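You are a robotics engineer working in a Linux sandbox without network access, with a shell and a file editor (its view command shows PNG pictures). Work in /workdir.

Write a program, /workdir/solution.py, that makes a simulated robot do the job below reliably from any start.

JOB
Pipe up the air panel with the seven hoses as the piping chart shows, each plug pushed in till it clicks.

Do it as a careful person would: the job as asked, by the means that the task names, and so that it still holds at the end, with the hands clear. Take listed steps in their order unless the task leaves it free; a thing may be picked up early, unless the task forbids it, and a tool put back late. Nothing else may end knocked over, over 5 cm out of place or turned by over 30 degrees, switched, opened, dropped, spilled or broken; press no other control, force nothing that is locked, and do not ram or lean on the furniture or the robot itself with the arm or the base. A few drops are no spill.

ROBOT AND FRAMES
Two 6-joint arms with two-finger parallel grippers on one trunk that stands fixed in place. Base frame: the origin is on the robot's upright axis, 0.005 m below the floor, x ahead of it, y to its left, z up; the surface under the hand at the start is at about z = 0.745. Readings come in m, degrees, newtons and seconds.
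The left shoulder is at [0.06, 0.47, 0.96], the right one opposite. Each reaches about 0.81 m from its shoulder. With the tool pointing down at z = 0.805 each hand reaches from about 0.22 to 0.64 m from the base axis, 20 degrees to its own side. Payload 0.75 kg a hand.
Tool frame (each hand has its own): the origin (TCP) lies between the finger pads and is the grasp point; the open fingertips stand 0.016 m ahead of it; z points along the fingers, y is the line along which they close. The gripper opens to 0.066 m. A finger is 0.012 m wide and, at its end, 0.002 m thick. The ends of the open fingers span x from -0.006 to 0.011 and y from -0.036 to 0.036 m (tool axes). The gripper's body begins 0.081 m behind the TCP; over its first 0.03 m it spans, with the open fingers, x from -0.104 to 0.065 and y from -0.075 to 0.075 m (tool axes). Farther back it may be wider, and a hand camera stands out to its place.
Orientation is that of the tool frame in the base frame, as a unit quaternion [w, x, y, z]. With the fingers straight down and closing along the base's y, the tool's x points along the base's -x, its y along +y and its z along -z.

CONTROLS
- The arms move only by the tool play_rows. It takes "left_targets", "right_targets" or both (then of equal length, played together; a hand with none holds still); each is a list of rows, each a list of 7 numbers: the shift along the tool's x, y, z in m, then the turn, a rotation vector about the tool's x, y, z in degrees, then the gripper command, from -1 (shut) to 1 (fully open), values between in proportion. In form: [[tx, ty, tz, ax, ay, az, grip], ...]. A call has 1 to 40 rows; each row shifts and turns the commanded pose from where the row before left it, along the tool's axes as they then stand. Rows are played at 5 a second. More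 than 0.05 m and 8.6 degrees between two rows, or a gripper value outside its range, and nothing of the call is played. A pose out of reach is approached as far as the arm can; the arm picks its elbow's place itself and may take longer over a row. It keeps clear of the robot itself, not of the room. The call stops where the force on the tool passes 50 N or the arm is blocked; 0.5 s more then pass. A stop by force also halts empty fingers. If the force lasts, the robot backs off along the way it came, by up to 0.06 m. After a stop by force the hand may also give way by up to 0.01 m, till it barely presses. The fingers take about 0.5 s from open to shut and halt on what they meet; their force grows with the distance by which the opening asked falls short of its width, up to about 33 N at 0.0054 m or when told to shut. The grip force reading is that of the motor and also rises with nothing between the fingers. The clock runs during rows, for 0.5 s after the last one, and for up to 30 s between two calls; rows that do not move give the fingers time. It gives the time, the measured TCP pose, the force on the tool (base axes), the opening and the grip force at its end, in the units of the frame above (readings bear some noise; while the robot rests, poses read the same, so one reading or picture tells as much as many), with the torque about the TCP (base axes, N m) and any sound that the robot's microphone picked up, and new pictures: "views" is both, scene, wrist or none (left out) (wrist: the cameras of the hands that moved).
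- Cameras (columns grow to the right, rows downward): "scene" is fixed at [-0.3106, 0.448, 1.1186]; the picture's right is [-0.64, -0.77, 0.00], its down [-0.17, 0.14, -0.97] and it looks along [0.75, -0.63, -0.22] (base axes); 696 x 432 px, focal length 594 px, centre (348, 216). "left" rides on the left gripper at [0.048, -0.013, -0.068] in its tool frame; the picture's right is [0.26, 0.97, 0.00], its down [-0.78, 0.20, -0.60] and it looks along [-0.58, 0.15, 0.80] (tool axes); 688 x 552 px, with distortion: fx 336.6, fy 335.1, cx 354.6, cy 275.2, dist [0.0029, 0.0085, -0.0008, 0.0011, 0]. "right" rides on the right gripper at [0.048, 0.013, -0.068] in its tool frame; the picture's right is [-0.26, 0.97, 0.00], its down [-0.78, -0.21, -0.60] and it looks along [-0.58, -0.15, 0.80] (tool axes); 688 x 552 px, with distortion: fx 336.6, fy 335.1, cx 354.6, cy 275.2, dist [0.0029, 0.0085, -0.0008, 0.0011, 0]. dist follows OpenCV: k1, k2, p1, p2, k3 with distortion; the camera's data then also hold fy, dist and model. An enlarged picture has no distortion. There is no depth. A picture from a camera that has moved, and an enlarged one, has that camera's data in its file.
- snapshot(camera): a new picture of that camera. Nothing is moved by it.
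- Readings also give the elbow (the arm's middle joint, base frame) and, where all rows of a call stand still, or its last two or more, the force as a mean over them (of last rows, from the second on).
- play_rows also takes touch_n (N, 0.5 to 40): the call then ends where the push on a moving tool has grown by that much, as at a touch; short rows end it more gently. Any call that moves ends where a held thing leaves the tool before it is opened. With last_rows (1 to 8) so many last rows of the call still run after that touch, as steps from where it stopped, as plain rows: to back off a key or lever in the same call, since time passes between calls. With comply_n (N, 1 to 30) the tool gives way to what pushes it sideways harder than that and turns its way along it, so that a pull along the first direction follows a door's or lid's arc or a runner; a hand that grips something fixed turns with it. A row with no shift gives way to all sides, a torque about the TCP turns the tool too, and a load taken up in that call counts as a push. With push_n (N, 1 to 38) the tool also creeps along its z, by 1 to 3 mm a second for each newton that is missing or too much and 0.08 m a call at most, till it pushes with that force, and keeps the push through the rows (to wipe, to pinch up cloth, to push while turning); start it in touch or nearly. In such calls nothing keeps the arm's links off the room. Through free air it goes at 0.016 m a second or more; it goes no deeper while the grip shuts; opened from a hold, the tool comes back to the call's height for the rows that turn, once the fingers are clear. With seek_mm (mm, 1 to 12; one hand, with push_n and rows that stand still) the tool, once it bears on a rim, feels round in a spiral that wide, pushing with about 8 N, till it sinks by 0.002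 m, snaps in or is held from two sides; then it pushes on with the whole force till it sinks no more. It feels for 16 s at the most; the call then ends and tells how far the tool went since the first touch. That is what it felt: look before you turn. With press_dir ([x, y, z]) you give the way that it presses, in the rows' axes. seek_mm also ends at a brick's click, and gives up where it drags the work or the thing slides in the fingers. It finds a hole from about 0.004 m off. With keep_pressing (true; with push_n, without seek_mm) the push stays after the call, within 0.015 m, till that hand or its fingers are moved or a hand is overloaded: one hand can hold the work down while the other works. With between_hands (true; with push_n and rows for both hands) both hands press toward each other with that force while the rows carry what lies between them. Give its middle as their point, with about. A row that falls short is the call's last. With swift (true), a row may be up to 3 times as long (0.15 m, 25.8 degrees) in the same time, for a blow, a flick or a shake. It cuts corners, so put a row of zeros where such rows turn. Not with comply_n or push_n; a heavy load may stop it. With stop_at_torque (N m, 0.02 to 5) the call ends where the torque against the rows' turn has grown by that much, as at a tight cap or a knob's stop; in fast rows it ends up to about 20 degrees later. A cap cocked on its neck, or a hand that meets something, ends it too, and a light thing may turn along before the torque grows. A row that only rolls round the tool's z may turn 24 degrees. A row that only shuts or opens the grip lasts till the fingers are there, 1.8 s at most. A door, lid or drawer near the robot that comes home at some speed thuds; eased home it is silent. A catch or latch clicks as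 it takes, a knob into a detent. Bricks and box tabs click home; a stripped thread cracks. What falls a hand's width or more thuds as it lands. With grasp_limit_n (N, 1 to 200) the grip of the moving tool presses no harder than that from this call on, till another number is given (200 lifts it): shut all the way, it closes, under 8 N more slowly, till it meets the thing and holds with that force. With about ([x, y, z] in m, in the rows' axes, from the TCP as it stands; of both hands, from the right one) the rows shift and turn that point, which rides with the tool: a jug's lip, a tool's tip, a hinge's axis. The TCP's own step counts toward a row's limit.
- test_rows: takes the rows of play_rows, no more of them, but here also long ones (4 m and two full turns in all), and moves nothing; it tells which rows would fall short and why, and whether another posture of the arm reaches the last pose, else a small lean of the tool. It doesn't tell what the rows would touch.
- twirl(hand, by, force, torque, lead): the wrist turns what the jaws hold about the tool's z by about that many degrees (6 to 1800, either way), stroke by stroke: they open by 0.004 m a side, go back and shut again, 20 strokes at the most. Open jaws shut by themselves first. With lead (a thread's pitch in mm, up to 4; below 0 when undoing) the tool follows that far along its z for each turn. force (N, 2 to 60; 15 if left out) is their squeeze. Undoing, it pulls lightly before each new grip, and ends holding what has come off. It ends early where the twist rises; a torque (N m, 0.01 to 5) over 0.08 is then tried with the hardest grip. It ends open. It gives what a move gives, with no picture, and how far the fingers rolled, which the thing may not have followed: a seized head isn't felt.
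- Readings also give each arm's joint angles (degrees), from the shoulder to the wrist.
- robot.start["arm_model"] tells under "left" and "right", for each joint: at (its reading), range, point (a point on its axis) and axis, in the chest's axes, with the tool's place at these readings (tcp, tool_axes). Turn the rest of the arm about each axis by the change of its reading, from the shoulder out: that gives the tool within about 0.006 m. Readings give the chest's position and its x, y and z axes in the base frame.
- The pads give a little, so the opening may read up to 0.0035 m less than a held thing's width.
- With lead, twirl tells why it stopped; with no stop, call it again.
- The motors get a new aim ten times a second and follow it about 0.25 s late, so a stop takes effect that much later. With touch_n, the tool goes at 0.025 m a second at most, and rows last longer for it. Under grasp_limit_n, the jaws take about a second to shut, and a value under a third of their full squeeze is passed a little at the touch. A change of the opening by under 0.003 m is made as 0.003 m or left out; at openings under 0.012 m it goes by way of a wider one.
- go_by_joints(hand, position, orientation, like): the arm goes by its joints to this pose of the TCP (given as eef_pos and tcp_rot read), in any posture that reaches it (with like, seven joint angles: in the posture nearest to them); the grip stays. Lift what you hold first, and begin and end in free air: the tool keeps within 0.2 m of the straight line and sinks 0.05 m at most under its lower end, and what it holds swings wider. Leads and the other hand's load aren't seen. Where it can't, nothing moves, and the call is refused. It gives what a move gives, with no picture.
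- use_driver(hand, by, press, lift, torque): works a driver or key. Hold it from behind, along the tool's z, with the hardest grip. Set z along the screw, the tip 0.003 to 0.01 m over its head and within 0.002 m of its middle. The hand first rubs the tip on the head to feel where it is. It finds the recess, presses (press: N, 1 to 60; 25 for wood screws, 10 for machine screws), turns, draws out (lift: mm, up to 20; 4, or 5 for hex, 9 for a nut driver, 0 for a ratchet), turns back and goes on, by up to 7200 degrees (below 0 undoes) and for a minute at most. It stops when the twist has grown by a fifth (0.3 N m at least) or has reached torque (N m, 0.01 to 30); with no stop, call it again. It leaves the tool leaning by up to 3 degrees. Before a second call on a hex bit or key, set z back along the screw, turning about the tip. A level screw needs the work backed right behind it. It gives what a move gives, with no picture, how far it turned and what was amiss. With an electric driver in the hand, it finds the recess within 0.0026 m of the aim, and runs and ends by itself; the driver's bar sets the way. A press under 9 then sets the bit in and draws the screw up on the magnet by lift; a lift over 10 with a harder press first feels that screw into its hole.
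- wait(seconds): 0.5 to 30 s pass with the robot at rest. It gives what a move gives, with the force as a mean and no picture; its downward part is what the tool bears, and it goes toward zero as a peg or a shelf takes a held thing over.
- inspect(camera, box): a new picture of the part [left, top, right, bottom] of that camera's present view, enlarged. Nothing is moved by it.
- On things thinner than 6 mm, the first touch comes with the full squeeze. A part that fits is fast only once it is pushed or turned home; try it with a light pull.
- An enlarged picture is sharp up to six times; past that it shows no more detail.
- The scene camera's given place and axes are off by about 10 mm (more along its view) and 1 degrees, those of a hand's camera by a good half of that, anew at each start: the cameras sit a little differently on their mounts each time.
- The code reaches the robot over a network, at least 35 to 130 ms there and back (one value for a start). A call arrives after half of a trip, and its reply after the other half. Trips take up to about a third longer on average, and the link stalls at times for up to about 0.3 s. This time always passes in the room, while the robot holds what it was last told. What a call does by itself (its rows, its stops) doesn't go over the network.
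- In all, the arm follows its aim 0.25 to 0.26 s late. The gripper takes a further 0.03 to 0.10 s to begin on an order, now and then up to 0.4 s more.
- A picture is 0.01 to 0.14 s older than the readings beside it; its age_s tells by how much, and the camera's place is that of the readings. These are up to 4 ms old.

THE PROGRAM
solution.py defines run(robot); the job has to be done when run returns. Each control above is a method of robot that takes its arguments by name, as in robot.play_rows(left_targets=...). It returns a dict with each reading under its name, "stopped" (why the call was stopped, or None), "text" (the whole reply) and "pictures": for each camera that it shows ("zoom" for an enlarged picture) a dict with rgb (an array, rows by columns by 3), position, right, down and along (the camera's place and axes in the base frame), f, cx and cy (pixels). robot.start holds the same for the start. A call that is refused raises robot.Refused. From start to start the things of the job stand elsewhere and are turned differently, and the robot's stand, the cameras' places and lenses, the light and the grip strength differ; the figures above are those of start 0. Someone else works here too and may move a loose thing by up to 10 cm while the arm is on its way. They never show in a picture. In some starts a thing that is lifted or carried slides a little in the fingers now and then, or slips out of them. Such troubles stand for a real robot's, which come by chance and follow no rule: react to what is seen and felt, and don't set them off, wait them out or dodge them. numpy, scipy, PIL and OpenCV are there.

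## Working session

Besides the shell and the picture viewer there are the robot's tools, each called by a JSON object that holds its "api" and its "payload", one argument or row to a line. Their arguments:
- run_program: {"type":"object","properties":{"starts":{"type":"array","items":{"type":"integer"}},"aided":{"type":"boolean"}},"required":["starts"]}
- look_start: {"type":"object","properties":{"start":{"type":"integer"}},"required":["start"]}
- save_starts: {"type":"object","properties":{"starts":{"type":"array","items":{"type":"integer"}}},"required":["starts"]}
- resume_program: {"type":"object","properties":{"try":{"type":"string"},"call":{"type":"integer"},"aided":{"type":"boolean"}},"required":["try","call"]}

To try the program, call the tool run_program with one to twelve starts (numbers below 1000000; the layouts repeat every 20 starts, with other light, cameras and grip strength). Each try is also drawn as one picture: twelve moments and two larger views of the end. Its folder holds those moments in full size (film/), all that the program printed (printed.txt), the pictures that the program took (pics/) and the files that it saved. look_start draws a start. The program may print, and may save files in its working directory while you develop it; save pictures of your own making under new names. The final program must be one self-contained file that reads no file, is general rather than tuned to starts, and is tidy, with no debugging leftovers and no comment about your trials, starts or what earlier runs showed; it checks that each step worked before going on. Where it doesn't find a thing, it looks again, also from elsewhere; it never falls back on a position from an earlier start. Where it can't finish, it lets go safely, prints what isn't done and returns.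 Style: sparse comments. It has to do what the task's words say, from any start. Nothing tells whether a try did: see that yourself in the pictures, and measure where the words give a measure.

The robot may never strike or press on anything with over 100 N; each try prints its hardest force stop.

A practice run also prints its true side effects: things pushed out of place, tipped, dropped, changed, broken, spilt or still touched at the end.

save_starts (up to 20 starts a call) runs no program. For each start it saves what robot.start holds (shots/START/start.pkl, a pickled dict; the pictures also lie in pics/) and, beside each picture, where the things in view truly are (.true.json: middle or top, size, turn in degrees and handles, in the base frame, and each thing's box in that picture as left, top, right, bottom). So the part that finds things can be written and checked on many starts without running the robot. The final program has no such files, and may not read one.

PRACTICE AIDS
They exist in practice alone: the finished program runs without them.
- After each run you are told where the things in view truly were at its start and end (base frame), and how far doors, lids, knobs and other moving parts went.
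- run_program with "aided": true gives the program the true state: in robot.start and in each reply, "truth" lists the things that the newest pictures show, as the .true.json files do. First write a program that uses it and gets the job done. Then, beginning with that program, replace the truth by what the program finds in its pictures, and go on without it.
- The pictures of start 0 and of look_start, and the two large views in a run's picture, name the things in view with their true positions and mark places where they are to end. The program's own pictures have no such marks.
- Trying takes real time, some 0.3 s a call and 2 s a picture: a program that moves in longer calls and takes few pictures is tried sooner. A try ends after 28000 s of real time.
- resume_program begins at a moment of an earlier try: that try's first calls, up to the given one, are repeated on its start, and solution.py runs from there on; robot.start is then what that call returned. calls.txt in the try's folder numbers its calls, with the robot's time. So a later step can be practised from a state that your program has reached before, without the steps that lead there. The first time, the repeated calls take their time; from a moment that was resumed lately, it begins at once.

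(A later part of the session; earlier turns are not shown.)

```bash
cd /workdir && cat src/g_job.py
```

```text
class Trouble(Exception):
    """A step has not worked; the hand is to let go and the table to be looked at again."""


def need(ok, what):
    if not ok:
        raise Trouble(what)


def grip_point(centre, R, radius):
    """TCP place for taking a lying round thing as deep as the table allows."""
    p = centre - R @ [1 * MM, 0, 12 * MM]
    lowest = p[..., 2] + (R[..., 2, :] @ fingers(2 * radius).reshape(-1, 3).T).min(-1)
    return p + R[..., 2] * (np.maximum(0, centre[..., 2] - radius - lowest) / R[..., 2, 2])[..., None]


def usual_roll(arm, point):
    return -arm.side * np.clip(30 - 90 * point[1] * arm.side, 0, 30)


class Planner:
    """Chooses the next plug, its port, the arm and how the hand is to lean."""

    PITCHES, ROLLS = np.array([10, 15, 20, 25, 30]), np.array([0, -8, 8, -15, 15])
    BODY = np.array([[x, y, -0.081] for x in (-0.03, 0.065) for y in (-0.075, 0.075)] + [[0.07, 0, -0.05]])

    def __init__(self, arms, panel, table):
        self.arms, self.panel, self.table = arms, panel, table
        self.bad_spots, self.bad_pushes = [], []
        self.pushes = {(arm, port): self.push_costs(arm, port) for arm in arms for port in PARTNER}
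        self.shadows = {port: self.half_loop(colour, port) for colour, *pair in CHART for port in pair}

    @staticmethod
    def reach(arm, p, R):
        room = arm.chain.solve(p, R)[1]
        return np.where(room > 0.06, (np.maximum(0, 0.35 - room) / 0.25) ** 2, np.inf)

    def push_costs(self, arm, port):
        point = self.table.seat(port)
        pitch, roll = (v.ravel() for v in np.meshgrid(self.PITCHES, -arm.side * np.arange(0, 41, 8), indexing="ij"))
        R = tool_axes(np.degrees(self.panel.par[3]), pitch, roll)
        cost = self.reach(arm, point - 0.012 * R[..., 2], R) + ((roll - usual_roll(arm, point)) / 15) ** 2
        lever = abs(np.cross(point - arm.chain.shoulder, self.panel.inward)[2])
        return cost.reshape(len(self.PITCHES), -1).min(1) + (max(0, lever - 0.4) / 0.07) ** 2

    def half_loop(self, colour, port):
        """Where the hose from this port will come to lie."""
        a, b = (self.table.seat(p) - FERRULE_END * self.panel.inward for p in (port, PARTNER[port]))
        t = np.linspace(0, 1, 41)[:, None]
        loops = (a + (b - a) * t * t * (3 - 2 * t)
                 - np.arange(0.05, 0.3, 0.005)[:, None, None] * 3 * t * (1 - t) * self.panel.inward)
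        best = np.abs(norm(np.diff(loops, axis=1)).sum(1) - LENGTHS[colour]).argmin()
        return np.vstack([self.table.seat(port), loops[best, :21]])[:, :2]

    def shade(self, port, points):
        gap = norm(points[..., None, :2] - self.shadows[port]).min(-1)
        return np.exp(-(gap / 0.022) ** 2)

    def grip_costs(self, arm, centre, R, radius):
        p = grip_point(centre, R, radius)
        hand = np.vstack([fingers(0.024).reshape(-1, 3), self.BODY])
        x, y, z = np.moveaxis(self.panel.local(p[..., None, :] + hand @ np.swapaxes(R, -1, -2)), -1, 0)
        hits = (x > -0.022) & (y < 0.06) & (y > -0.72) & (z < np.where(y > -0.03, 0.05, 0.02))
        return np.where(hits.any(-1), np.inf, self.reach(arm, p, R))

    def ways(self, centre, angle, port):
        """The best way for each arm to take a plug lying like this to the port: (cost, arm, pitch, roll)."""
        pitch, roll = (v.ravel() for v in np.meshgrid(self.PITCHES, self.ROLLS, indexing="ij"))
        R = tool_axes(np.degrees(angle), pitch, roll)
        for arm in self.arms:
            cost = np.repeat(self.pushes[arm, port], len(self.ROLLS)) + 1.5 * self.bad_pushes.count((arm, port))
            if np.isfinite(cost).any():
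                cost = cost + self.grip_costs(arm, centre, R, SLEEVE_R) + (roll / 11) ** 2 + ((pitch - 15) / 14) ** 2
                yield cost.min(), arm, pitch[cost.argmin()], roll[cost.argmin()]

    def ports(self):
        """For each loose plug, the ports that it may go to and what each would cost."""
        table, out = self.table, []
        for colour in COLOURS:
            ends = [e for e in table.ends if e.colour == colour]
            begun = [e for e in ends if e.port is not None]
            out += [(e.mate, PARTNER[e.port], 12 * max(0.0, 1 - e.sure / 10)) for e in begun if e.mate]
            hoses = []
            for end in ends:
                if end.port is None and end.mate not in begun and not any(end in hose for hose in hoses):
                    hoses.append([end] + [end.mate] * bool(end.mate))
            hoses.sort(key=lambda hose: -np.mean([e.centre[1] for e in hose]))
            pairs = [pair for c, *pair in CHART if c == colour and not any(p in table.filled for p in pair)]
            for hose, pair in zip(hoses, pairs):
                hose.sort(key=lambda e: -e.centre[1])
                for (i, end), (j, port) in itertools.product(enumerate(hose), enumerate(pair)):
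                    span = norm(table.seat(port) - hose[-1 - i].centre) / LENGTHS[colour]
                    out.append((end, port, 0.6 + 0.8 * (i != j) + 2.5 * len(begun) + 4 * max(0, span - 0.65)))
        return out

    def failures(self, point):
        return sum(norm(spot - point) < 0.015 for spot in self.bad_spots)

    def choose(self):
        """(plug, port, way); the way is None where the plug has to be laid elsewhere first."""
        table, options, direct = self.table, [], set()
        for plug, port, cost in self.ports():
            others = np.array([e.centre for e in table.loose() if e is not plug]).reshape(-1, 3)
            way = min(self.ways(plug.centre, plug.angle, port), key=lambda w: w[0], default=(np.inf,))
            near, wide = table.crowding(plug.centre, plug.angle, 10, 14), table.crowding(plug.centre, plug.angle, 15, 20)
            cost += 2 * self.failures(plug.centre) + norm(table.seat(port) - plug.centre)
            if near < 0.4 and way[0] < 7:
                direct.add(plug)
                cost += 0.3 * way[0] + 3 * near + 0.5 * wide + 3 * self.shade(port, others).sum()
                options.append((cost, plug, port, way[1:]))
            else:
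                options.append((cost + (5 if way[0] < 7 else 1), plug, port, None))
        options = [o for o in options if o[3] or o[1] not in direct or self.failures(o[1].centre)]
        print('  options', [(round(float(o[0]), 1), o[1].colour[0], o[2], bool(o[3])) for o in sorted(options, key=lambda o: o[0])[:5]])  # dbg
        return min(options, key=lambda o: o[0])[1:] if options else None

    def handle(self, plug):
        """The clearest place to take hold of a plug or of its hose: (arm, point, axes, radius)."""
        places = [(plug.along(d), plug.angle, SLEEVE_R, 10, abs(d) * 60) for d in (0, -7 * MM, 7 * MM)]
        for k in range(4, 44, 2):
            dx, dy = plug.path[k - 3] - plug.path[k + 3]
            point = np.r_[plug.path[k], self.panel.table + HOSE_R]
            places += [(point, np.arctan2(dy, dx) + turn, HOSE_R, 6, 1 + k / 15 + turn / 4) for turn in (0, np.pi)]
        pitch, roll = (v.ravel() for v in np.meshgrid([0, 10, 20, 30], [0, -8, 8]))
        options = []
        for point, angle, radius, inner, cost in places:
            cost += (12 * self.table.crowding(point, angle, inner, inner + 5) + 3 * self.failures(point)
                     + self.table.crowding(point, angle, inner + 6, inner + 12))
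            R = tool_axes(np.degrees(angle), pitch, roll)
            for arm in self.arms:
                costs = cost + self.grip_costs(arm, point, R, radius) + (pitch / 20) ** 2 + (roll / 8) ** 2
                options.append((costs.min(), arm, point, R[costs.argmin()], radius))
        best = min(options, key=lambda o: o[0])
        need(np.isfinite(best[0]), "no hold within reach")
        return best[1:]

    def free_spot(self, plug, port, arm, point, R, radius):
        """Where to lay what is held so that the plug can be taken to its port: (point, axes)."""
        table, by_hose = self.table, radius < SLEEVE_R
        field = table.clutter.copy()
        table.paint(field, plug, 27 * MM, 9 * MM, 0)
        cv2.polylines(field, [np.int32((plug.path[:45] - table.corner[:2])[:, ::-1] / MM)], False, 0, 8)
        field = np.maximum(field, ~table.area)
        gaps = ndi.distance_transform_edt(field < 0.4) * MM
        turn = wrap(self.panel.par[3] - plug.angle)
        turned = rot(UP * (np.clip(turn, -0.7, 0.7) if by_hose else turn))
        span = np.arange(-0.3, 0.301, 0.012)
        centres = plug.centre + np.c_[patch(span, span) / MM, np.zeros(len(span) ** 2)]
        points = centres + turned @ (point - plug.centre)
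        travel = points - point
        cost = (6 * np.maximum(0, 1 - table.sample(gaps, centres) / 0.03) + 8 * np.maximum(0, 0.035 - norm(travel)) / 0.035
                + (20 if by_hose else 4) * norm(travel) + 40 * np.maximum(0, self.panel.local(centres)[:, 0] + 0.09)
                + 100 * np.maximum(0, -0.26 - self.panel.local(centres)[:, 0])
                + 0.7 * sum(self.shade(p, centres) for p in PARTNER if p not in table.filled and p != port))
        if by_hose:
            line = point + np.linspace(0.1, 1, 12)[:, None, None] * travel
            cost += 3 * (1 + unit(travel) @ unit(plug.centre - point)) + 6 * (table.sample(gaps, line) < 8 * MM).mean(0)
        if PARTNER[port] in table.filled:
            cost += 100 * np.maximum(0, norm(centres - table.seat(PARTNER[port])) - 0.75 * LENGTHS[plug.colour])
        cost += self.grip_costs(arm, points, np.tile(turned @ R, (len(points), 1, 1)), radius)
        best = np.argsort(cost)[:400:4]
        angle = plug.angle + rotvec(turned)[2]
        later = [min([w[0] for w in self.ways(centres[k], angle, port)] + [8 + 30 * norm(centres[k] - table.seat(port))])
                 for k in best]
        k = best[np.argmin(cost[best] + later)]
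        need(np.isfinite(cost[k]), "no free spot within reach")
        return points[k], turned @ R


class Job:
    def __init__(self, arms, panel, survey):
        self.arms, self.panel, self.table = arms, panel, Table(panel)
        self.planner = Planner(arms, panel, self.table)
        self.table.take(survey)
        self.stale = set(self.stations(panel.mouth(13)[1] - 0.08, panel.mouth(0)[1] + 0.08)) - set(survey)

    @staticmethod
    def stations(low, high):
        return [y for y in STATIONS if low - 0.085 < y < high + 0.085]

    def disturb(self, *points):
        y = np.concatenate([np.atleast_2d(p)[:, 1] for p in points])
        self.stale |= set(self.stations(y.min() - 0.02, y.max() + 0.02))

    def look(self, everywhere=False):
        table = self.table
        if everywhere:
            self.disturb(self.panel.world(np.array([[0, 0.12, 0], [0, -0.78, 0]])))
        table.take(overlook(self.arms, self.stale))
        self.stale = set()
        print('  shown', {p: round(float(table.shows_plug(p)), 2) for p in table.filled if table.shows_plug(p) < .8})  # dbg
        for port in [p for p in table.filled if table.shows_plug(p) < 0.2]:
            del table.filled[port]
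        if not table.identify() and not everywhere:
            self.look(True)

    def measure_loose(self, arm, plug, R):
        """Look closely at a lying plug: its middle and its heading."""
        need(arm.move(grip_point(plug.centre, R, SLEEVE_R) + 0.045 * UP, R, 0.7, views="wrist"), "can't get over the plug")
        view = arm.zoom(arm.view(), plug.centre, 3)
        centre, axis, quality = fit_sleeve(view, plug.colour, plug.centre, rot(UP * plug.angle),
                                           np.array([0.005, 0.005, 0.003, 0.03, 0.15]), self.panel.scale, 5 * MM)
        print('  loose', (centre - plug.centre) * 1000, 'turn', round(np.degrees(wrap(np.arctan2(axis[1], axis[0]) - plug.angle)), 1), 'tilt', round(axis[2] * 57, 1), 'q', round(quality, 2)); draw(view, 'a')  # dbg
        need(quality > 0.5 and norm((centre - plug.centre)[:2]) < 8 * MM, "the plug isn't where it was")
        return centre, np.arctan2(axis[1], axis[0])

    def seize(self, arm, point, R, radius, opening):
        p = grip_point(point, R, radius)
        arm.set_opening(opening)
        need(arm.approach(p + 0.012 * UP, R, -UP, within=1 * MM) < 3 * MM, "can't come down on it")
        need(arm.advance(p - arm.pose()[0] - UP * (0.5 if radius > HOSE_R else 2.5) * MM), "something is in the way")
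        print('  down', (arm.pose()[0] - p) * 1000, end=' ')  # dbg
        arm.set_opening(0)
        need(arm.send([arm.cmd]), "stopped while gripping")
        print('width', arm.opening)  # dbg
        need(2 * radius - 4.5 * MM < arm.opening < 2 * radius + 2 * MM, "the fingers don't hold the right thing")

    def measure_held(self, arm, colour, hold):
        """Where the plug sits in the fingers: its middle and axis in tool axes, and the picture used."""
        p, R = arm.pose()
        centre, axis = p + R @ hold[0], R @ hold[1]
        view = arm.zoom(arm.view(), centre + 6 * MM * axis, 3)
        frame = np.array([axis, R[:, 1], np.cross(axis, R[:, 1])]).T
        for search in (4 * MM, 9 * MM):
            c, a, quality = fit_sleeve(view, colour, centre, frame, np.array([0.004, 0.0002, 0.002, 0.08, 0.005]),
                                       self.panel.scale, search)
            if quality > 0.5:
                break
        hold = R.T @ (c - p), R.T @ a
        print('  hold', hold[0] * 1000, 'pitch', np.degrees(np.arctan2(hold[1][2], -hold[1][0])).round(1), 'q', round(quality, 2), arm.opening); draw(view, 'h')  # dbg
        need(quality > 0.4 and arm.opening > 9 * MM, "the plug isn't seen in the fingers")
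        return hold, view

    def let_go(self, arm, width=0.022):
        arm.set_opening(max(width, arm.opening + 6 * MM))
        arm.send([arm.cmd, arm.cmd])
        p, R = arm.pose()
        arm.move(p - 0.06 * R[:, 2], R, 0.5)

    def carry(self, arm, p, R, height):
        """Take what is held over to a pose at the given height, and let it down there."""
        here, axes = arm.pose()
        if here[2] < height - 5 * MM:
            need(arm.move(np.r_[here[:2], height], axes, 0.4), "lost it while lifting")
        need(arm.move(np.r_[p[:2], height], R, 0.45, straight=True), "lost it on the way")
        need(arm.move(p, R, 0.3), "stopped while lowering it")

    def go_over(self, arm, point, R):
        arm.other.park()
        arm.set_opening(0.03)
        need(arm.move(point - 0.12 * R[:, 2] + 0.02 * UP, R), "can't get there")

    def lay_clear(self, plug, port):
        """Move a plug that is hemmed in or out of reach to a better place."""
        arm, point, R, radius = self.planner.handle(plug)
        self.planner.bad_spots.append(point)
        target, axes = self.planner.free_spot(plug, port, arm, point, R, radius)
        print('  shift', arm.name, point * 1000, radius, '->', target * 1000, np.degrees(rotvec(axes @ R.T))[2].round())  # dbg
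        self.disturb(plug.centre, plug.path, target)
        self.go_over(arm, point, R)
        if radius > HOSE_R:
            point = point + self.measure_loose(arm, plug, R)[0] - plug.centre
        else:
            need(arm.move(grip_point(point, R, radius) + 0.045 * UP, R, 0.7), "can't get over the hose")
        self.seize(arm, point, R, radius, 2 * radius + 9 * MM)
        height = self.panel.table + (0.075 if radius > HOSE_R else 0.036)
        self.carry(arm, grip_point(target, axes, radius) + 3 * MM * UP, axes, height)
        self.let_go(arm, 2 * radius + 8 * MM)

    def connect(self, plug, port, arm, pitch, roll):
        self.disturb(plug.centre, plug.path, self.table.seat(port))
        self.planner.bad_spots.append(plug.centre)
        R = tool_axes(np.degrees(plug.angle), pitch, roll)
        self.go_over(arm, plug.centre, R)
        centre, angle = self.measure_loose(arm, plug, R)
        R = tool_axes(np.degrees(angle), pitch, roll)
        roomy = self.table.crowding(plug.centre, plug.angle, 15, 18) < 0.3
        self.seize(arm, centre, R, SLEEVE_R * self.panel.scale, 0.025 if roomy else 0.021)
        p, R = arm.pose()
        hold = R.T @ (centre - p) * [1, 0, 1], unit(R.T @ heading(angle) * [1, 0, 1])
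        height = self.panel.table + 0.085
        need(arm.move(np.r_[p[:2], height], R, 0.4, views="wrist"), "lost the plug while lifting")
        try:
            Insertion(self, arm, plug.colour, port, self.measure_held(arm, plug.colour, hold)[0]).run(height)
        except Trouble:
            if arm.opening > 9 * MM:
                self.carry(arm, p + 3 * MM * UP, R, height)
            raise
        self.planner.bad_spots.pop()
        self.table.filled[port] = plug.colour
        plug.centre = self.table.in_port(port).centre
        self.let_go(arm)

    def run(self):
        for _ in range(50):
            self.look()
            snap(self)  # dbg
            if len(self.table.filled) == len(PARTNER):
                break
            choice = self.planner.choose()
            if choice is None:
                break
            plug, port, way = choice
            print('STEP', STEPS[0], ROBOT.t, 'call', len(ROBOT.log), plug.colour, plug.centre[:2] * 1000, round(np.degrees(plug.angle)), 'to', port, self.table.seat(port)[:2] * 1000, way and (way[0].name, int(way[1]), int(way[2])), plug.tag)  # dbg
            try:
                if way:
                    self.connect(plug, port, *way)
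                else:
                    self.lay_clear(plug, port)
            except Trouble as trouble:
                print(f"Trying again: {trouble}")
                print('  ', [a.reply['stopped'] for a in self.arms])  # dbg
                for arm in self.arms:
                    if arm.pose()[0][2] < self.panel.table + 0.1:
                        self.let_go(arm)
                self.disturb(plug.centre - [0, 0.1, 0], plug.centre + [0, 0.1, 0])


class Insertion:
    """Brings a held plug to its port, finds the bore and pushes till it clicks."""

    OFFSETS = np.array([(0, 0), (0, -2.4), (0, 2.4), (2.4, 0), (-2.4, 0), (2.4, -3), (-2.4, -3), (2.4, 3), (-2.4, 3),
                        (0, -5), (0, 5)]) * MM
    WAIST_TORQUE = 9.2

    def __init__(self, job, arm, colour, port, hold):
        self.job, self.arm, self.colour, self.port, self.hold = job, arm, colour, port, hold
        self.panel, self.axes = job.panel, rot(UP * job.panel.par[3])
        self.mouth, self.roll = job.panel.mouth(port), 0.0

    def tip(self):
        """The stem's end against the mouth: depth, across and up."""
        p, R = self.arm.pose()
        return (p + R @ (self.hold[0] + self.hold[1] * STEM_END * self.panel.scale) - self.mouth) @ self.axes

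    def pose(self, depth, offset=(0, 0)):
        centre, axis = self.hold
        across = unit(np.array([0, 1.0, 0]) - axis * axis[1])
        R = self.axes @ rot([np.radians(self.roll), 0, 0]) @ np.array([axis, across, np.cross(axis, across)])
        return self.mouth + self.axes @ [depth - STEM_END * self.panel.scale, *offset] - R @ centre, R

    def choose_roll(self):
        """Also checks that the plug sits well enough in the fingers."""
        (x, _, z), axis = self.hold
        costs = {}
        for self.roll in -self.arm.side * np.arange(0.0, 43, 6):
            costs[self.roll] = (Planner.reach(self.arm, *self.pose(0.014))
                                + ((self.roll - usual_roll(self.arm, self.mouth)) / 15) ** 2)
        self.roll = min(costs, key=costs.get)
        need(np.isfinite(costs[self.roll]) and 0.03 < axis[2] < 0.65 and -7 * MM < x < 8 * MM and z < 15.5 * MM,
             "the plug sits badly in the fingers")

    def aim(self):
        arm, inward = self.arm, self.panel.inward
        need(arm.approach(*self.pose(-9 * MM), inward, within=2 * MM, views="wrist") < 6 * MM, "can't get before the port")
        self.hold, view = self.job.measure_held(arm, self.colour, self.hold)
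        seen = fit_bore(view, self.panel.mouth(self.port), inward, self.panel.scale)
        print('  roll', self.roll, 'bore', None if seen is None else (seen - self.panel.mouth(self.port)) @ self.axes * 1000); draw(view, 'b')  # dbg
        if seen is not None:
            self.mouth = seen
        self.choose_roll()

    def press(self, force, depth, offset):
        """Command as far beyond a pose as the joints give under this force. Where the first joint
        would give too much, it is eased by leaning on the bore's wall."""
        arm, inward, across = self.arm, self.axes[:, 0], self.axes[:, 1]
        point = self.mouth + inward * 7 * MM
        along, sideways = (np.cross(point - arm.chain.shoulder, way)[2] for way in (inward, across))
        excess = force * along - np.clip(force * along, -self.WAIST_TORQUE, self.WAIST_TORQUE)
        goal = arm.goal(*self.pose(depth, offset))
        need(goal is not None, "the port is out of reach")
        bend = arm.bend(force * inward - excess / sideways * across, point)
        done = arm.send(arm.sweep(goal + arm.lead * [0, 1, 1, 1, 1, 1] + bend, 0.3))
        print('   F', force, self.tip() * 1000, arm.reply[arm.name + '_force'], 'click' * arm.clicked, (arm.reply['stopped'] or '')[:60])  # dbg
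        return done

    def ease(self):
        self.arm.send(self.arm.sweep(self.arm.q, 0.6))

    def back_off(self):
        self.ease()
        self.arm.move(*self.pose(-7 * MM, self.tip()[1:]), 0.2)

    def enter(self, offset):
        arm = self.arm
        need(arm.approach(*self.pose(-1.5 * MM, offset), self.panel.inward, 6 * MM) < 3 * MM, "can't line the plug up")
        print('  peck', offset * 1000, self.tip() * 1000, end=' ')  # dbg
        need(arm.advance(self.panel.inward * (5.5 * MM - self.tip()[0]), 4), "stopped at the port")
        touch = self.tip()
        print(touch * 1000)  # dbg
        self.press(7, touch[0] + 1 * MM, touch[1:])
        tip = self.tip()
        return norm(tip[1:] - offset) < 4 * MM and (tip[0] > 6.5 * MM or tip[0] > touch[0] + 2 * MM)

    def seat(self):
        offset = self.tip()[1:]
        for force in (13, 17, 21, 25, 29, 33, 37):
            if self.arm.clicked or not self.press(force, min(self.tip()[0] + 2 * MM, 0.014), offset):
                break
        return self.arm.clicked

    def run(self, height):
        self.choose_roll()
        self.job.carry(self.arm, *self.pose(-0.022), height)
        self.arm.clicked, pushes = False, 0
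        for k, offset in enumerate(self.OFFSETS):
            if k % 3 == 0:
                self.aim()
            if self.enter(offset):
                if self.seat():
                    return self.ease()
                pushes += 1
            self.back_off()
            if pushes == 2:
                break
        self.job.planner.bad_pushes.append((self.arm, self.port))
        self.arm.move(*self.pose(-0.022), 0.3)
        raise Trouble("the plug doesn't go in")


def main(robot):
    arms = [Arm(robot, "left"), Arm(robot, "right")]
    arms[0].other, arms[1].other = arms[::-1]
    panel, filled = Panel(arms), {}
    survey = calibrate(arms, panel)
    print('panel', panel.par * [1000, 1000, 1000, 57.3, 100])  # dbg
    if survey:
        job = Job(arms, panel, survey)
        job.run()
        filled = job.table.filled
    for arm in arms:
        arm.park()
    for colour, a, b in CHART:
        if a not in filled or b not in filled:
            print(f"Not done: the {colour} hose from {PORTS[a]} to {PORTS[b]}")
```

```bash
cd /workdir && cat src/c_panel.py src/d_plug.py src/e_cal.py
```

```text
def edge_offsets(field, uv, normals, reach, step=0.5):
    """Where the field falls most steeply along each normal: offsets (pixels) and slopes."""
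    s = np.arange(-reach, reach + 0.01, step)
    at = uv[:, None] + s[:, None] * normals[:, None]
    slope = -np.gradient(ndi.map_coordinates(field, [at[..., 1], at[..., 0]], order=1, mode="nearest"), step, axis=1)
    peak = slope.max(1)
    w = np.maximum(slope - 0.5 * peak[:, None], 0) * (np.abs(s - s[slope.argmax(1)][:, None]) < 3) + 1e-9
    return (w * s).sum(1) / w.sum(1), peak


def refine_quad(field, quad):
    for _ in range(2):
        lines = []
        for a, b in zip(quad, np.roll(quad, -1, 0)):
            length, along = norm(b - a), unit(b - a)
            out = np.array([along[1], -along[0]])
            out *= np.sign(out @ (a - quad.mean(0)))
            trim = min(2.5, length / 4)
            t = np.linspace(trim, length - trim, max(4, int(length / 1.5)))
            e, _ = edge_offsets(field, a + t[:, None] * along, np.tile(out, (len(t), 1)), 3, 0.25)
            miss = 0 * t
            for _ in range(4):
                line = np.polyfit(t, e, 1, w=1 / np.hypot(1, miss / 0.25))
                miss = e - np.polyval(line, t)
            if np.median(np.abs(miss)) > 0.3:
                return None
            lines.append(np.cross([*(a + line[1] * out), 1], [*(b + np.polyval(line, length) * out), 1]))
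        corners = np.cross(np.roll(lines, 1, 0), lines)
        if np.abs(corners[:, :2] - quad * corners[:, 2:]).max() > 6 * np.abs(corners[:, 2]).min():
            return None
        quad = corners[:, :2] / corners[:, 2:]
    return quad


def find_labels(view):
    """Corners of the yellow, lettered rectangles, in normalised picture coordinates."""
    f = cv2.GaussianBlur(view.rgb.astype(np.float32), (0, 0), 0.7)
    yellow = np.minimum(f[..., 0], f[..., 1]) - f[..., 2]
    mask = ((yellow > 35) & (yellow > 0.28 * f.max(2))).astype(np.uint8)
    found = []
    for contour in cv2.findContours(mask, cv2.RETR_EXTERNAL, cv2.CHAIN_APPROX_NONE)[0]:
        hull = cv2.convexHull(contour)
        area = cv2.contourArea(hull)
        if area < 130 or len(hull) < 4 or cv2.contourArea(contour) < 0.55 * area:
            continue
        quad = cv2.approxPolyN(hull, 4, ensure_convex=True).reshape(-1, 2).astype(np.float32)
        if len(quad) != 4 or cv2.contourArea(quad) > 1.15 * area or not view.inside(quad).all():
            continue
        inner = cv2.fillConvexPoly(0 * mask, np.int32(np.round(0.2 * quad.mean(0) + 0.8 * quad)), 1)
        dark, light = np.percentile(f[..., 1][inner > 0], [4, 70])
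        quad = refine_quad(yellow, quad.astype(float)) if dark < 0.75 * light else None
        if quad is not None:
            found.append(view.normalised(quad))
    return found


def order_corners(corners, model):
    return corners[norm((model - model.mean(0))[:, None] - (corners - corners.mean(0))).argmin(1)]


def find_fingertips(arm, views):
    """The fingertips' corners in tool axes and where the camera sees them; also the fingers' mask."""
    view = views[0]
    light = np.percentile([v.rgb.max(2) for v in views], 65, axis=0).astype(np.float32)
    level = np.median(light[:120])
    shade = -np.minimum(cv2.GaussianBlur(light, (0, 0), 0.8), 0.85 * level)
    dark = ndi.label(ndi.binary_opening(np.percentile([v.rgb.max(2) for v in views], 80, axis=0) < 0.55 * level))[0]
    arm.blind = ndi.binary_dilation((dark > 0) & np.isin(dark, dark[-3]), iterations=5)
    t, M = arm.mount()
    shape = fingers(view.opening, 0.6)

    def corners(d):
        return (shape - t - d[:3]) @ rot(d[3:]) @ M

    edges = []
    for k, uv in enumerate(view.pixels(corners(np.zeros(6)))):
        hull = cv2.convexHull(np.float32(uv), returnPoints=False).ravel()
        edges += [(k, a, b) for a, b in zip(hull, np.roll(hull, 1)) if min(a, b) < 4 and norm(uv[a] - uv[b]) > 15]
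    k, a, b = np.repeat(edges, 10, axis=0).T
    part = np.tile(np.linspace(0.15, 0.85, 10), len(edges))[:, None]

    def outline(d):
        uv = view.pixels(corners(d))
        normals = unit(uv[k, b] - uv[k, a])[:, ::-1] * [1, -1]
        normals *= np.sign((normals * (uv[k, a] - uv.mean(1)[k])).sum(1))[:, None]
        return uv[k, a] + part * (uv[k, b] - uv[k, a]), normals

    d = np.zeros(6)
    for reach in (24, 12, 5, 3):
        uv, normals = outline(d)
        seen = uv + edge_offsets(shade, uv, normals, reach)[0][:, None] * normals
        fit = least_squares(lambda x: np.r_[((outline(x)[0] - seen) * normals).sum(1), x[:3] / 0.01, x[3:] / 0.005],
                            d, x_scale=MM, loss="cauchy", f_scale=reach / 4)
        d = fit.x
    local = corners(d)[:, :2].reshape(-1, 3)
    return (shape[:, :2].reshape(-1, 3), local[:, :2] / local[:, 2:]) if np.median(np.abs(fit.fun)) < 1.5 else None


class Panel:
    """Place, turn and size of the panel, fitted together with the errors of both arms."""

    def __init__(self, arms):
        self.arms, self.views, self.tips = arms, [], {}
        self.par = np.array([0.55, 0.25, 0.785, 0.0, 1.0])

    def world(self, points, par=None):
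        par = self.par if par is None else par
        return (points * par[4]) @ rot(UP * par[3]).T + par[:3]

    def local(self, points):
        return (points - self.par[:3]) @ rot(UP * self.par[3])

    @property
    def scale(self):
        return self.par[4]

    @property
    def inward(self):
        return heading(self.par[3])

    @property
    def table(self):
        return self.par[2] + TABLE_Z * self.scale

    def mouth(self, port):
        return self.world(MOUTHS[port])

    def guess(self, views):
        """Name the labels by the pattern of their gaps, before anything is calibrated."""
        rows = []
        for view in views:
            view.quads = find_labels(view)
            flat = [(quad, view.on_level(quad, self.par[2])[:, :2]) for quad in view.quads]
            flat = [(quad, order_corners(quad, quad), xy) for quad, xy in flat
                    if np.all(np.abs(np.ptp(xy, axis=0) / LABEL_SIZE - 1.05) < [0.45, 0.25])]
            if len(flat) >= 4:
                rows.append((view, [f[0] for f in flat], np.array([f[2] for f in flat])))
        middles, gains = np.arange(-0.4, 0.4, 0.002), np.arange(0.85, 1.2, 0.01)
        model = middles[:, None, None] + gains[:, None] * (PORT_Y - PORT_Y.mean())
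        scores = [np.maximum(0, 1 - (np.abs(model[..., None] - xy[..., 1].mean(1)).min(2) / 0.006) ** 2).sum(-1)
                  for _, _, xy in rows]
        if not rows:
            return False
        best = sum(ndi.maximum_filter(s, (21, 13)) for s in scores)
        i, j = np.unravel_index(ndi.gaussian_filter(best, 3).argmax(), best.shape)
        near = (np.abs(middles - middles[i]) < 0.027)[:, None] & (np.abs(gains - gains[j]) < 0.1)
        front = []
        for (view, quads, xy), score in zip(rows, scores):
            gaps = np.abs(model[np.unravel_index((score * near).argmax(), score.shape)][:, None] - xy[..., 1].mean(1))
            x = xy[..., 0].mean(1)
            keep = np.flatnonzero((gaps.min(0) < 0.007) & (np.abs(x - np.median(x)) < 0.04))
            if len(keep) >= 4:
                view.ids = gaps.argmin(0)[keep]
                view.corners = np.array([quads[k][norm((CORNERS * LABEL_SIZE)[:, None] - (xy[k] - xy[k].mean(0))).argmin(1)]
                                         for k in keep])
                front.append(np.median(x[keep]))
                self.views.append(view)
        if len({i for view in self.views for i in view.ids}) < 9:
            self.views = []
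            return False
        self.par[:2] = np.median(front), middles[i] - PORT_Y.mean() * gains[j]
        self.par[4] = gains[j]
        self.fit()
        return True

    def match(self, view, slack):
        """Name the labels of a view from the calibration; slack in metres."""
        if view.quads is None:
            view.quads = find_labels(view)
        local = (self.world(LABELS) - view.eye) @ view.R
        depth = np.maximum(local[..., 2:], 1e-3)
        model, ids, corners = local[..., :2] / depth, [], []
        for quad in view.quads:
            i = norm(model.mean(1) - quad.mean(0)).argmin()
            quad = order_corners(quad, model[i])
            miss = (quad - model[i]) * depth[i]
            shift = miss.mean(0)
            if norm(shift) < slack and np.abs(miss - shift).max() < 0.4 * MM + 0.1 * slack + depth[i, 0, 0] / view.focal[0]:
                ids.append(i)
                corners.append(quad)
        view.ids, view.corners = np.array(ids, int), np.array(corners).reshape(-1, 4, 2)
        return len(ids)

    @staticmethod
    def label_misses(points, corners, eye, R, blur):
        local = (points - eye[..., None, :]) @ R
        n = local[..., :2] / local[..., 2:]
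        return n - (unit(np.roll(n, 1, 1) - n) + unit(np.roll(n, -1, 1) - n)) * blur - corners

    def fit(self):
        data = []
        for arm in self.arms:
            views = [v for v in self.views if v.arm is arm and len(v.ids)]
            if views:
                owner = np.concatenate([[k] * len(v.ids) for k, v in enumerate(views)])
                data.append((arm, np.array([v.q for v in views]), owner, np.concatenate([v.ids for v in views]),
                             np.concatenate([v.corners for v in views]), np.array([v.focal[0] for v in views])[owner]))

        def misses(x):
            labels, out = self.world(LABELS, x[:5]), [(x[:5] - self.par) / [0.1, 0.1, 0.05, 0.1, 0.1]]
            for (arm, q, owner, ids, corners, focal), par in zip(data, x[5:].reshape(len(data), -1)):
                eye, R = arm.camera(q, par)
                e = 336 * self.label_misses(labels[ids], corners, eye[owner], R[owner], (par[18] / focal)[:, None, None])
                shared = np.stack([np.bincount(owner, v) / np.bincount(owner) for v in e.mean(1).T], -1)
                out += [2.5 * (e - shared[owner, None]).ravel(), 1.5 * shared.ravel(), par / Arm.SPREAD]
                if self.tips.get(arm):
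                    points, seen = self.tips[arm]
                    t, M = arm.mount(par)
                    local = (points - t) @ M
                    out.append(2 * 336 * (local[:, :2] / local[:, 2:] - seen).ravel())
            return np.concatenate(out)

        x = np.concatenate([self.par] + [d[0].par for d in data])
        x = least_squares(misses, x, x_scale=np.r_[[0.01] * 5, np.tile(Arm.SPREAD, len(data))],
                          loss="soft_l1", f_scale=2.0, max_nfev=15).x
        self.par = x[:5]
        for d, par in zip(data, x[5:].reshape(len(data), -1)):
            d[0].par = par
        for view in self.views:
            view.place()
        return np.median(np.abs(misses(x)))

    def settle(self, view):
        """Correct the view's own place by the labels that it shows."""
        if not self.match(view, 4 * MM):
            return False
        points, blur = self.world(LABELS)[view.ids], view.arm.par[18] / view.focal[0]

        def misses(d):
            e = self.label_misses(points, view.corners, view.eye + d[:3], view.R @ rot(d[3:]), blur)
            return np.r_[e.ravel() * view.focal[0] / 0.25, d[:3] / (0.5 * MM), d[3:] / 0.002]

        d = least_squares(misses, np.zeros(6), x_scale=MM, loss="soft_l1", f_scale=2.0).x
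        view.eye, view.R = view.eye + d[:3], view.R @ rot(d[3:])
        return True


TINTS = {"blue": (-1, 0, 1), "yellow": (0.5, 0.5, -1), "red": (1, -0.7, -0.3), "green": (-0.8, 1, -0.2)}
# Hue and its leeway (degrees), and the chroma that counts in full.
HUES = {"blue": (218, 38, 0.38), "yellow": (49, 30, 0.5), "red": (-2, 30, 0.42), "green": (135, 42, 0.22)}


def colour_scores(rgb, grey):
    r, g, b = np.moveaxis(cv2.GaussianBlur(rgb.astype(np.float32), (0, 0), 0.6) / np.float32(grey), -1, 0)
    chroma = r - (g + b) / 2 + 0.866j * (g - b)
    size, hue = np.abs(chroma), np.angle(chroma)
    return np.array([np.clip((size - 0.04) / full, 0, 1)
                     * np.clip(2.2 * (1 - np.abs(wrap(hue - np.radians(middle))) / np.radians(leeway)), 0, 1)
                     for middle, leeway, full in HUES.values()], np.float32)


def sleeve_outline(centre, axis, eye, scale):
    """Points of the sleeve's silhouette and the tangents there."""
    r, half = (SLEEVE_R - BEVEL) * scale, (SLEEVE_HALF - BEVEL) * scale
    ahead = (eye - centre) @ axis
    toward = eye - centre - ahead * axis
    graze = np.arccos(min(0.99, r / norm(toward)))
    u = unit(toward)
    w = np.cross(axis, u)
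    along = np.linspace(-0.88, 0.88, 12) * half
    arcs = [np.pi + np.r_[-1.3:-0.7:5j, 0.7:1.3:5j] if ahead * end > half + 0.3 * norm(toward)
            else np.linspace(-0.7, 0.7, 10) * graze + np.pi * (ahead * end > half) for end in (-1, 1)]
    angle = np.r_[[graze] * 12, [-graze] * 12, arcs[0], arcs[1]][:, None]
    t = np.r_[along, along, [-half] * 10, [half] * 10][:, None]
    tangents = np.where(np.arange(44)[:, None] < 24, axis, np.cos(angle) * w - np.sin(angle) * u)
    points = centre + t * axis + r * (np.cos(angle) * u + np.sin(angle) * w)
    out = unit(np.cross(tangents, points - eye))
    return points + BEVEL * scale * out * np.sign((out * (points - centre)).sum(1))[:, None], tangents


def fit_sleeve(view, colour, centre, frame, spread, scale, search):
    """Fit a plug's sleeve to its edges. frame: columns along, across and over the plug;
    spread: how far it may lie off along these, and be turned about the last two."""
    field = cv2.GaussianBlur(view.rgb.astype(np.float32) @ np.float32(TINTS[colour]), (0, 0), 1.0)

    def placed(d):
        return centre + frame @ d[:3], rot(frame[:, 1:] @ d[3:]) @ frame[:, 0]

    d, reach = np.zeros(5), search * view.focal[0] / norm(centre - view.eye)
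    while True:
        c, a = placed(d)
        points, tangents = sleeve_outline(c, a, view.eye, scale)
        uv = view.project(points)
        normals = unit(view.project(points + 1e-4 * tangents) - uv)[:, ::-1] * [1, -1]
        normals *= np.sign(((uv - view.project(c)) * normals).sum(1))[:, None]
        offsets, slope = edge_offsets(field, uv, normals, reach)
        free = view.inside(uv) & ~view.hidden(uv)
        good = free & (slope > max(1.5, 0.2 * np.percentile(slope, 80)))
        seen = uv + offsets[:, None] * normals

        def misses(x):
            return ((view.project(sleeve_outline(*placed(x), view.eye, scale)[0]) - seen) * normals).sum(1)

        soft = max(0.5, reach / 6)
        d = least_squares(lambda x: np.r_[misses(x)[good], 0.5 * x / spread], d, x_scale=spread,
                          loss="cauchy", f_scale=soft, max_nfev=12).x
        if reach <= 3:
            view.dbg = (view.project(sleeve_outline(*placed(d), view.eye, scale)[0]), seen[good])  # dbg
            return (*placed(d), (good & (np.abs(misses(d)) < 1.0)).sum() / max(16, free.sum()))
        reach = max(3, reach / 2)


def fit_bore(view, mouth, inward, scale):
    """Where the port's mouth is seen, from the inner edge of its blue ring; None if unsure."""
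    field = -cv2.GaussianBlur(view.rgb.astype(np.float32) @ np.float32(TINTS["blue"]), (0, 0), 1.2)
    angle = np.linspace(0, 2 * np.pi, 48, endpoint=False)[:, None]
    spokes = np.cos(angle) * np.cross(UP, inward) + np.sin(angle) * UP
    rim = view.project(mouth + spokes * BORE_R * scale)
    normals = unit(np.roll(rim, 1, 0) - np.roll(rim, -1, 0))[:, ::-1] * [1, -1]
    normals *= np.sign(((rim - rim.mean(0)) * normals).sum(1))[:, None]
    per_mm = MM * view.focal[0] / ((mouth - view.eye) @ view.R[:, 2])
    grid = np.arange(-3.5, 3.6, 0.25) * per_mm
    shifts = np.stack(np.meshgrid(grid, grid), -1).reshape(-1, 1, 2)
    inner, outer = (ndi.map_coordinates(field, np.moveaxis(rim + shifts + side * normals, -1, 0)[::-1], order=1,
                                        mode="nearest") for side in (-0.4 * per_mm, 0.4 * per_mm))
    shift = shifts[np.clip(inner - outer, -25, 25).sum(1).argmax(), 0]
    for reach in (5, 3):
        uv = rim + shift
        offsets, slope = edge_offsets(field, uv, normals, reach)
        good = (slope > max(1.5, 0.3 * np.percentile(slope, 80))) & ~view.hidden(uv) & view.inside(uv)
        if good.sum() < 18:
            return None
        A = np.c_[normals, np.ones(48)][good]
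        fit = least_squares(lambda d: np.r_[A @ d - offsets[good], d[2]], np.zeros(3), loss="cauchy", f_scale=0.7)
        shift = shift + fit.x[:2]
    view.dbg = (rim + shift, (uv + offsets[:, None] * normals)[good])  # dbg
    if (np.abs(fit.fun) < 1.2).sum() < 18:
        return None
    ray = unit(view.R @ np.r_[view.normalised(view.project(mouth) + shift), 1])
    return view.eye + ray * ((mouth - view.eye) @ ray)


STATIONS = [0.63, 0.49, 0.35, 0.21, 0.07, -0.07, -0.21, -0.35, -0.49, -0.63]


def overlook(arms, stations, x=0.385):
    """Pictures of the table from over these values of y."""
    views = {}
    for arm in sorted(arms, key=lambda a: a.parked):
        R = tool_axes(0, -22, -9 * arm.side)
        own = sorted((y for y in stations if y * arm.side > 0), key=abs)
        if own and abs(arm.pose()[0][1]) > abs(np.mean(own)):
            own.reverse()
        for y in own:
            if abs(y) < 0.3:
                arm.other.park()
            arm.grip = 1.0
            if arm.move(arm.facing(np.array([x, y, 0.74]), 0.31, R), R, views="wrist"):
                views[y] = arm.view()
    return views


def calibrate(arms, panel):
    """Find the panel, then look at its labels from many sides to learn the arms' errors."""
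    for x in (0.385, 0.42, 0.35):
        survey = overlook(arms, STATIONS[1:-1], x)
        if panel.guess(survey.values()):
            break
    else:
        return None
    panel.views += [view for view in survey.values() if view not in panel.views]
    slants = [(35, 0, 0, 0.2), (-35, 5, 10, 0.14), (0, -20, -10, 0.13), (50, 0, -15, 0.17), (-40, 5, -20, 0.2),
              (0, 15, -10, 0.25)]
    for arm in sorted(arms, key=lambda a: a.parked):
        arm.other.park()
        own = [i for i in range(14) if panel.mouth(i)[1] * arm.side > -0.05][::arm.side]
        plan = [(own[k * len(own) // 6], *slant) for k, slant in enumerate(slants)]
        plan += [(i, 0, 15, -np.clip(30 - 90 * panel.mouth(i)[1] * arm.side, 0, 30), 0.135) for i in own[::-1]]
        for k, (i, yaw, pitch, roll, distance) in enumerate(plan):
            R = tool_axes(yaw * arm.side, pitch, roll * arm.side)
            target = panel.world(LABELS[i].mean(0)) - 0.02 * panel.inward
            if arm.move(arm.facing(target, distance, R), R, views="wrist"):
                panel.views.append(arm.view())
                panel.match(panel.views[-1], 14 * MM)
            if k in (1, 4):
                panel.fit()
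        panel.tips[arm] = find_fingertips(arm, [v for v in panel.views if v.arm is arm])
    for slack in (8 * MM, 4 * MM):
        panel.fit()
        for view in panel.views:
            panel.match(view, slack)
    return survey if panel.fit() < 1.0 else None
```

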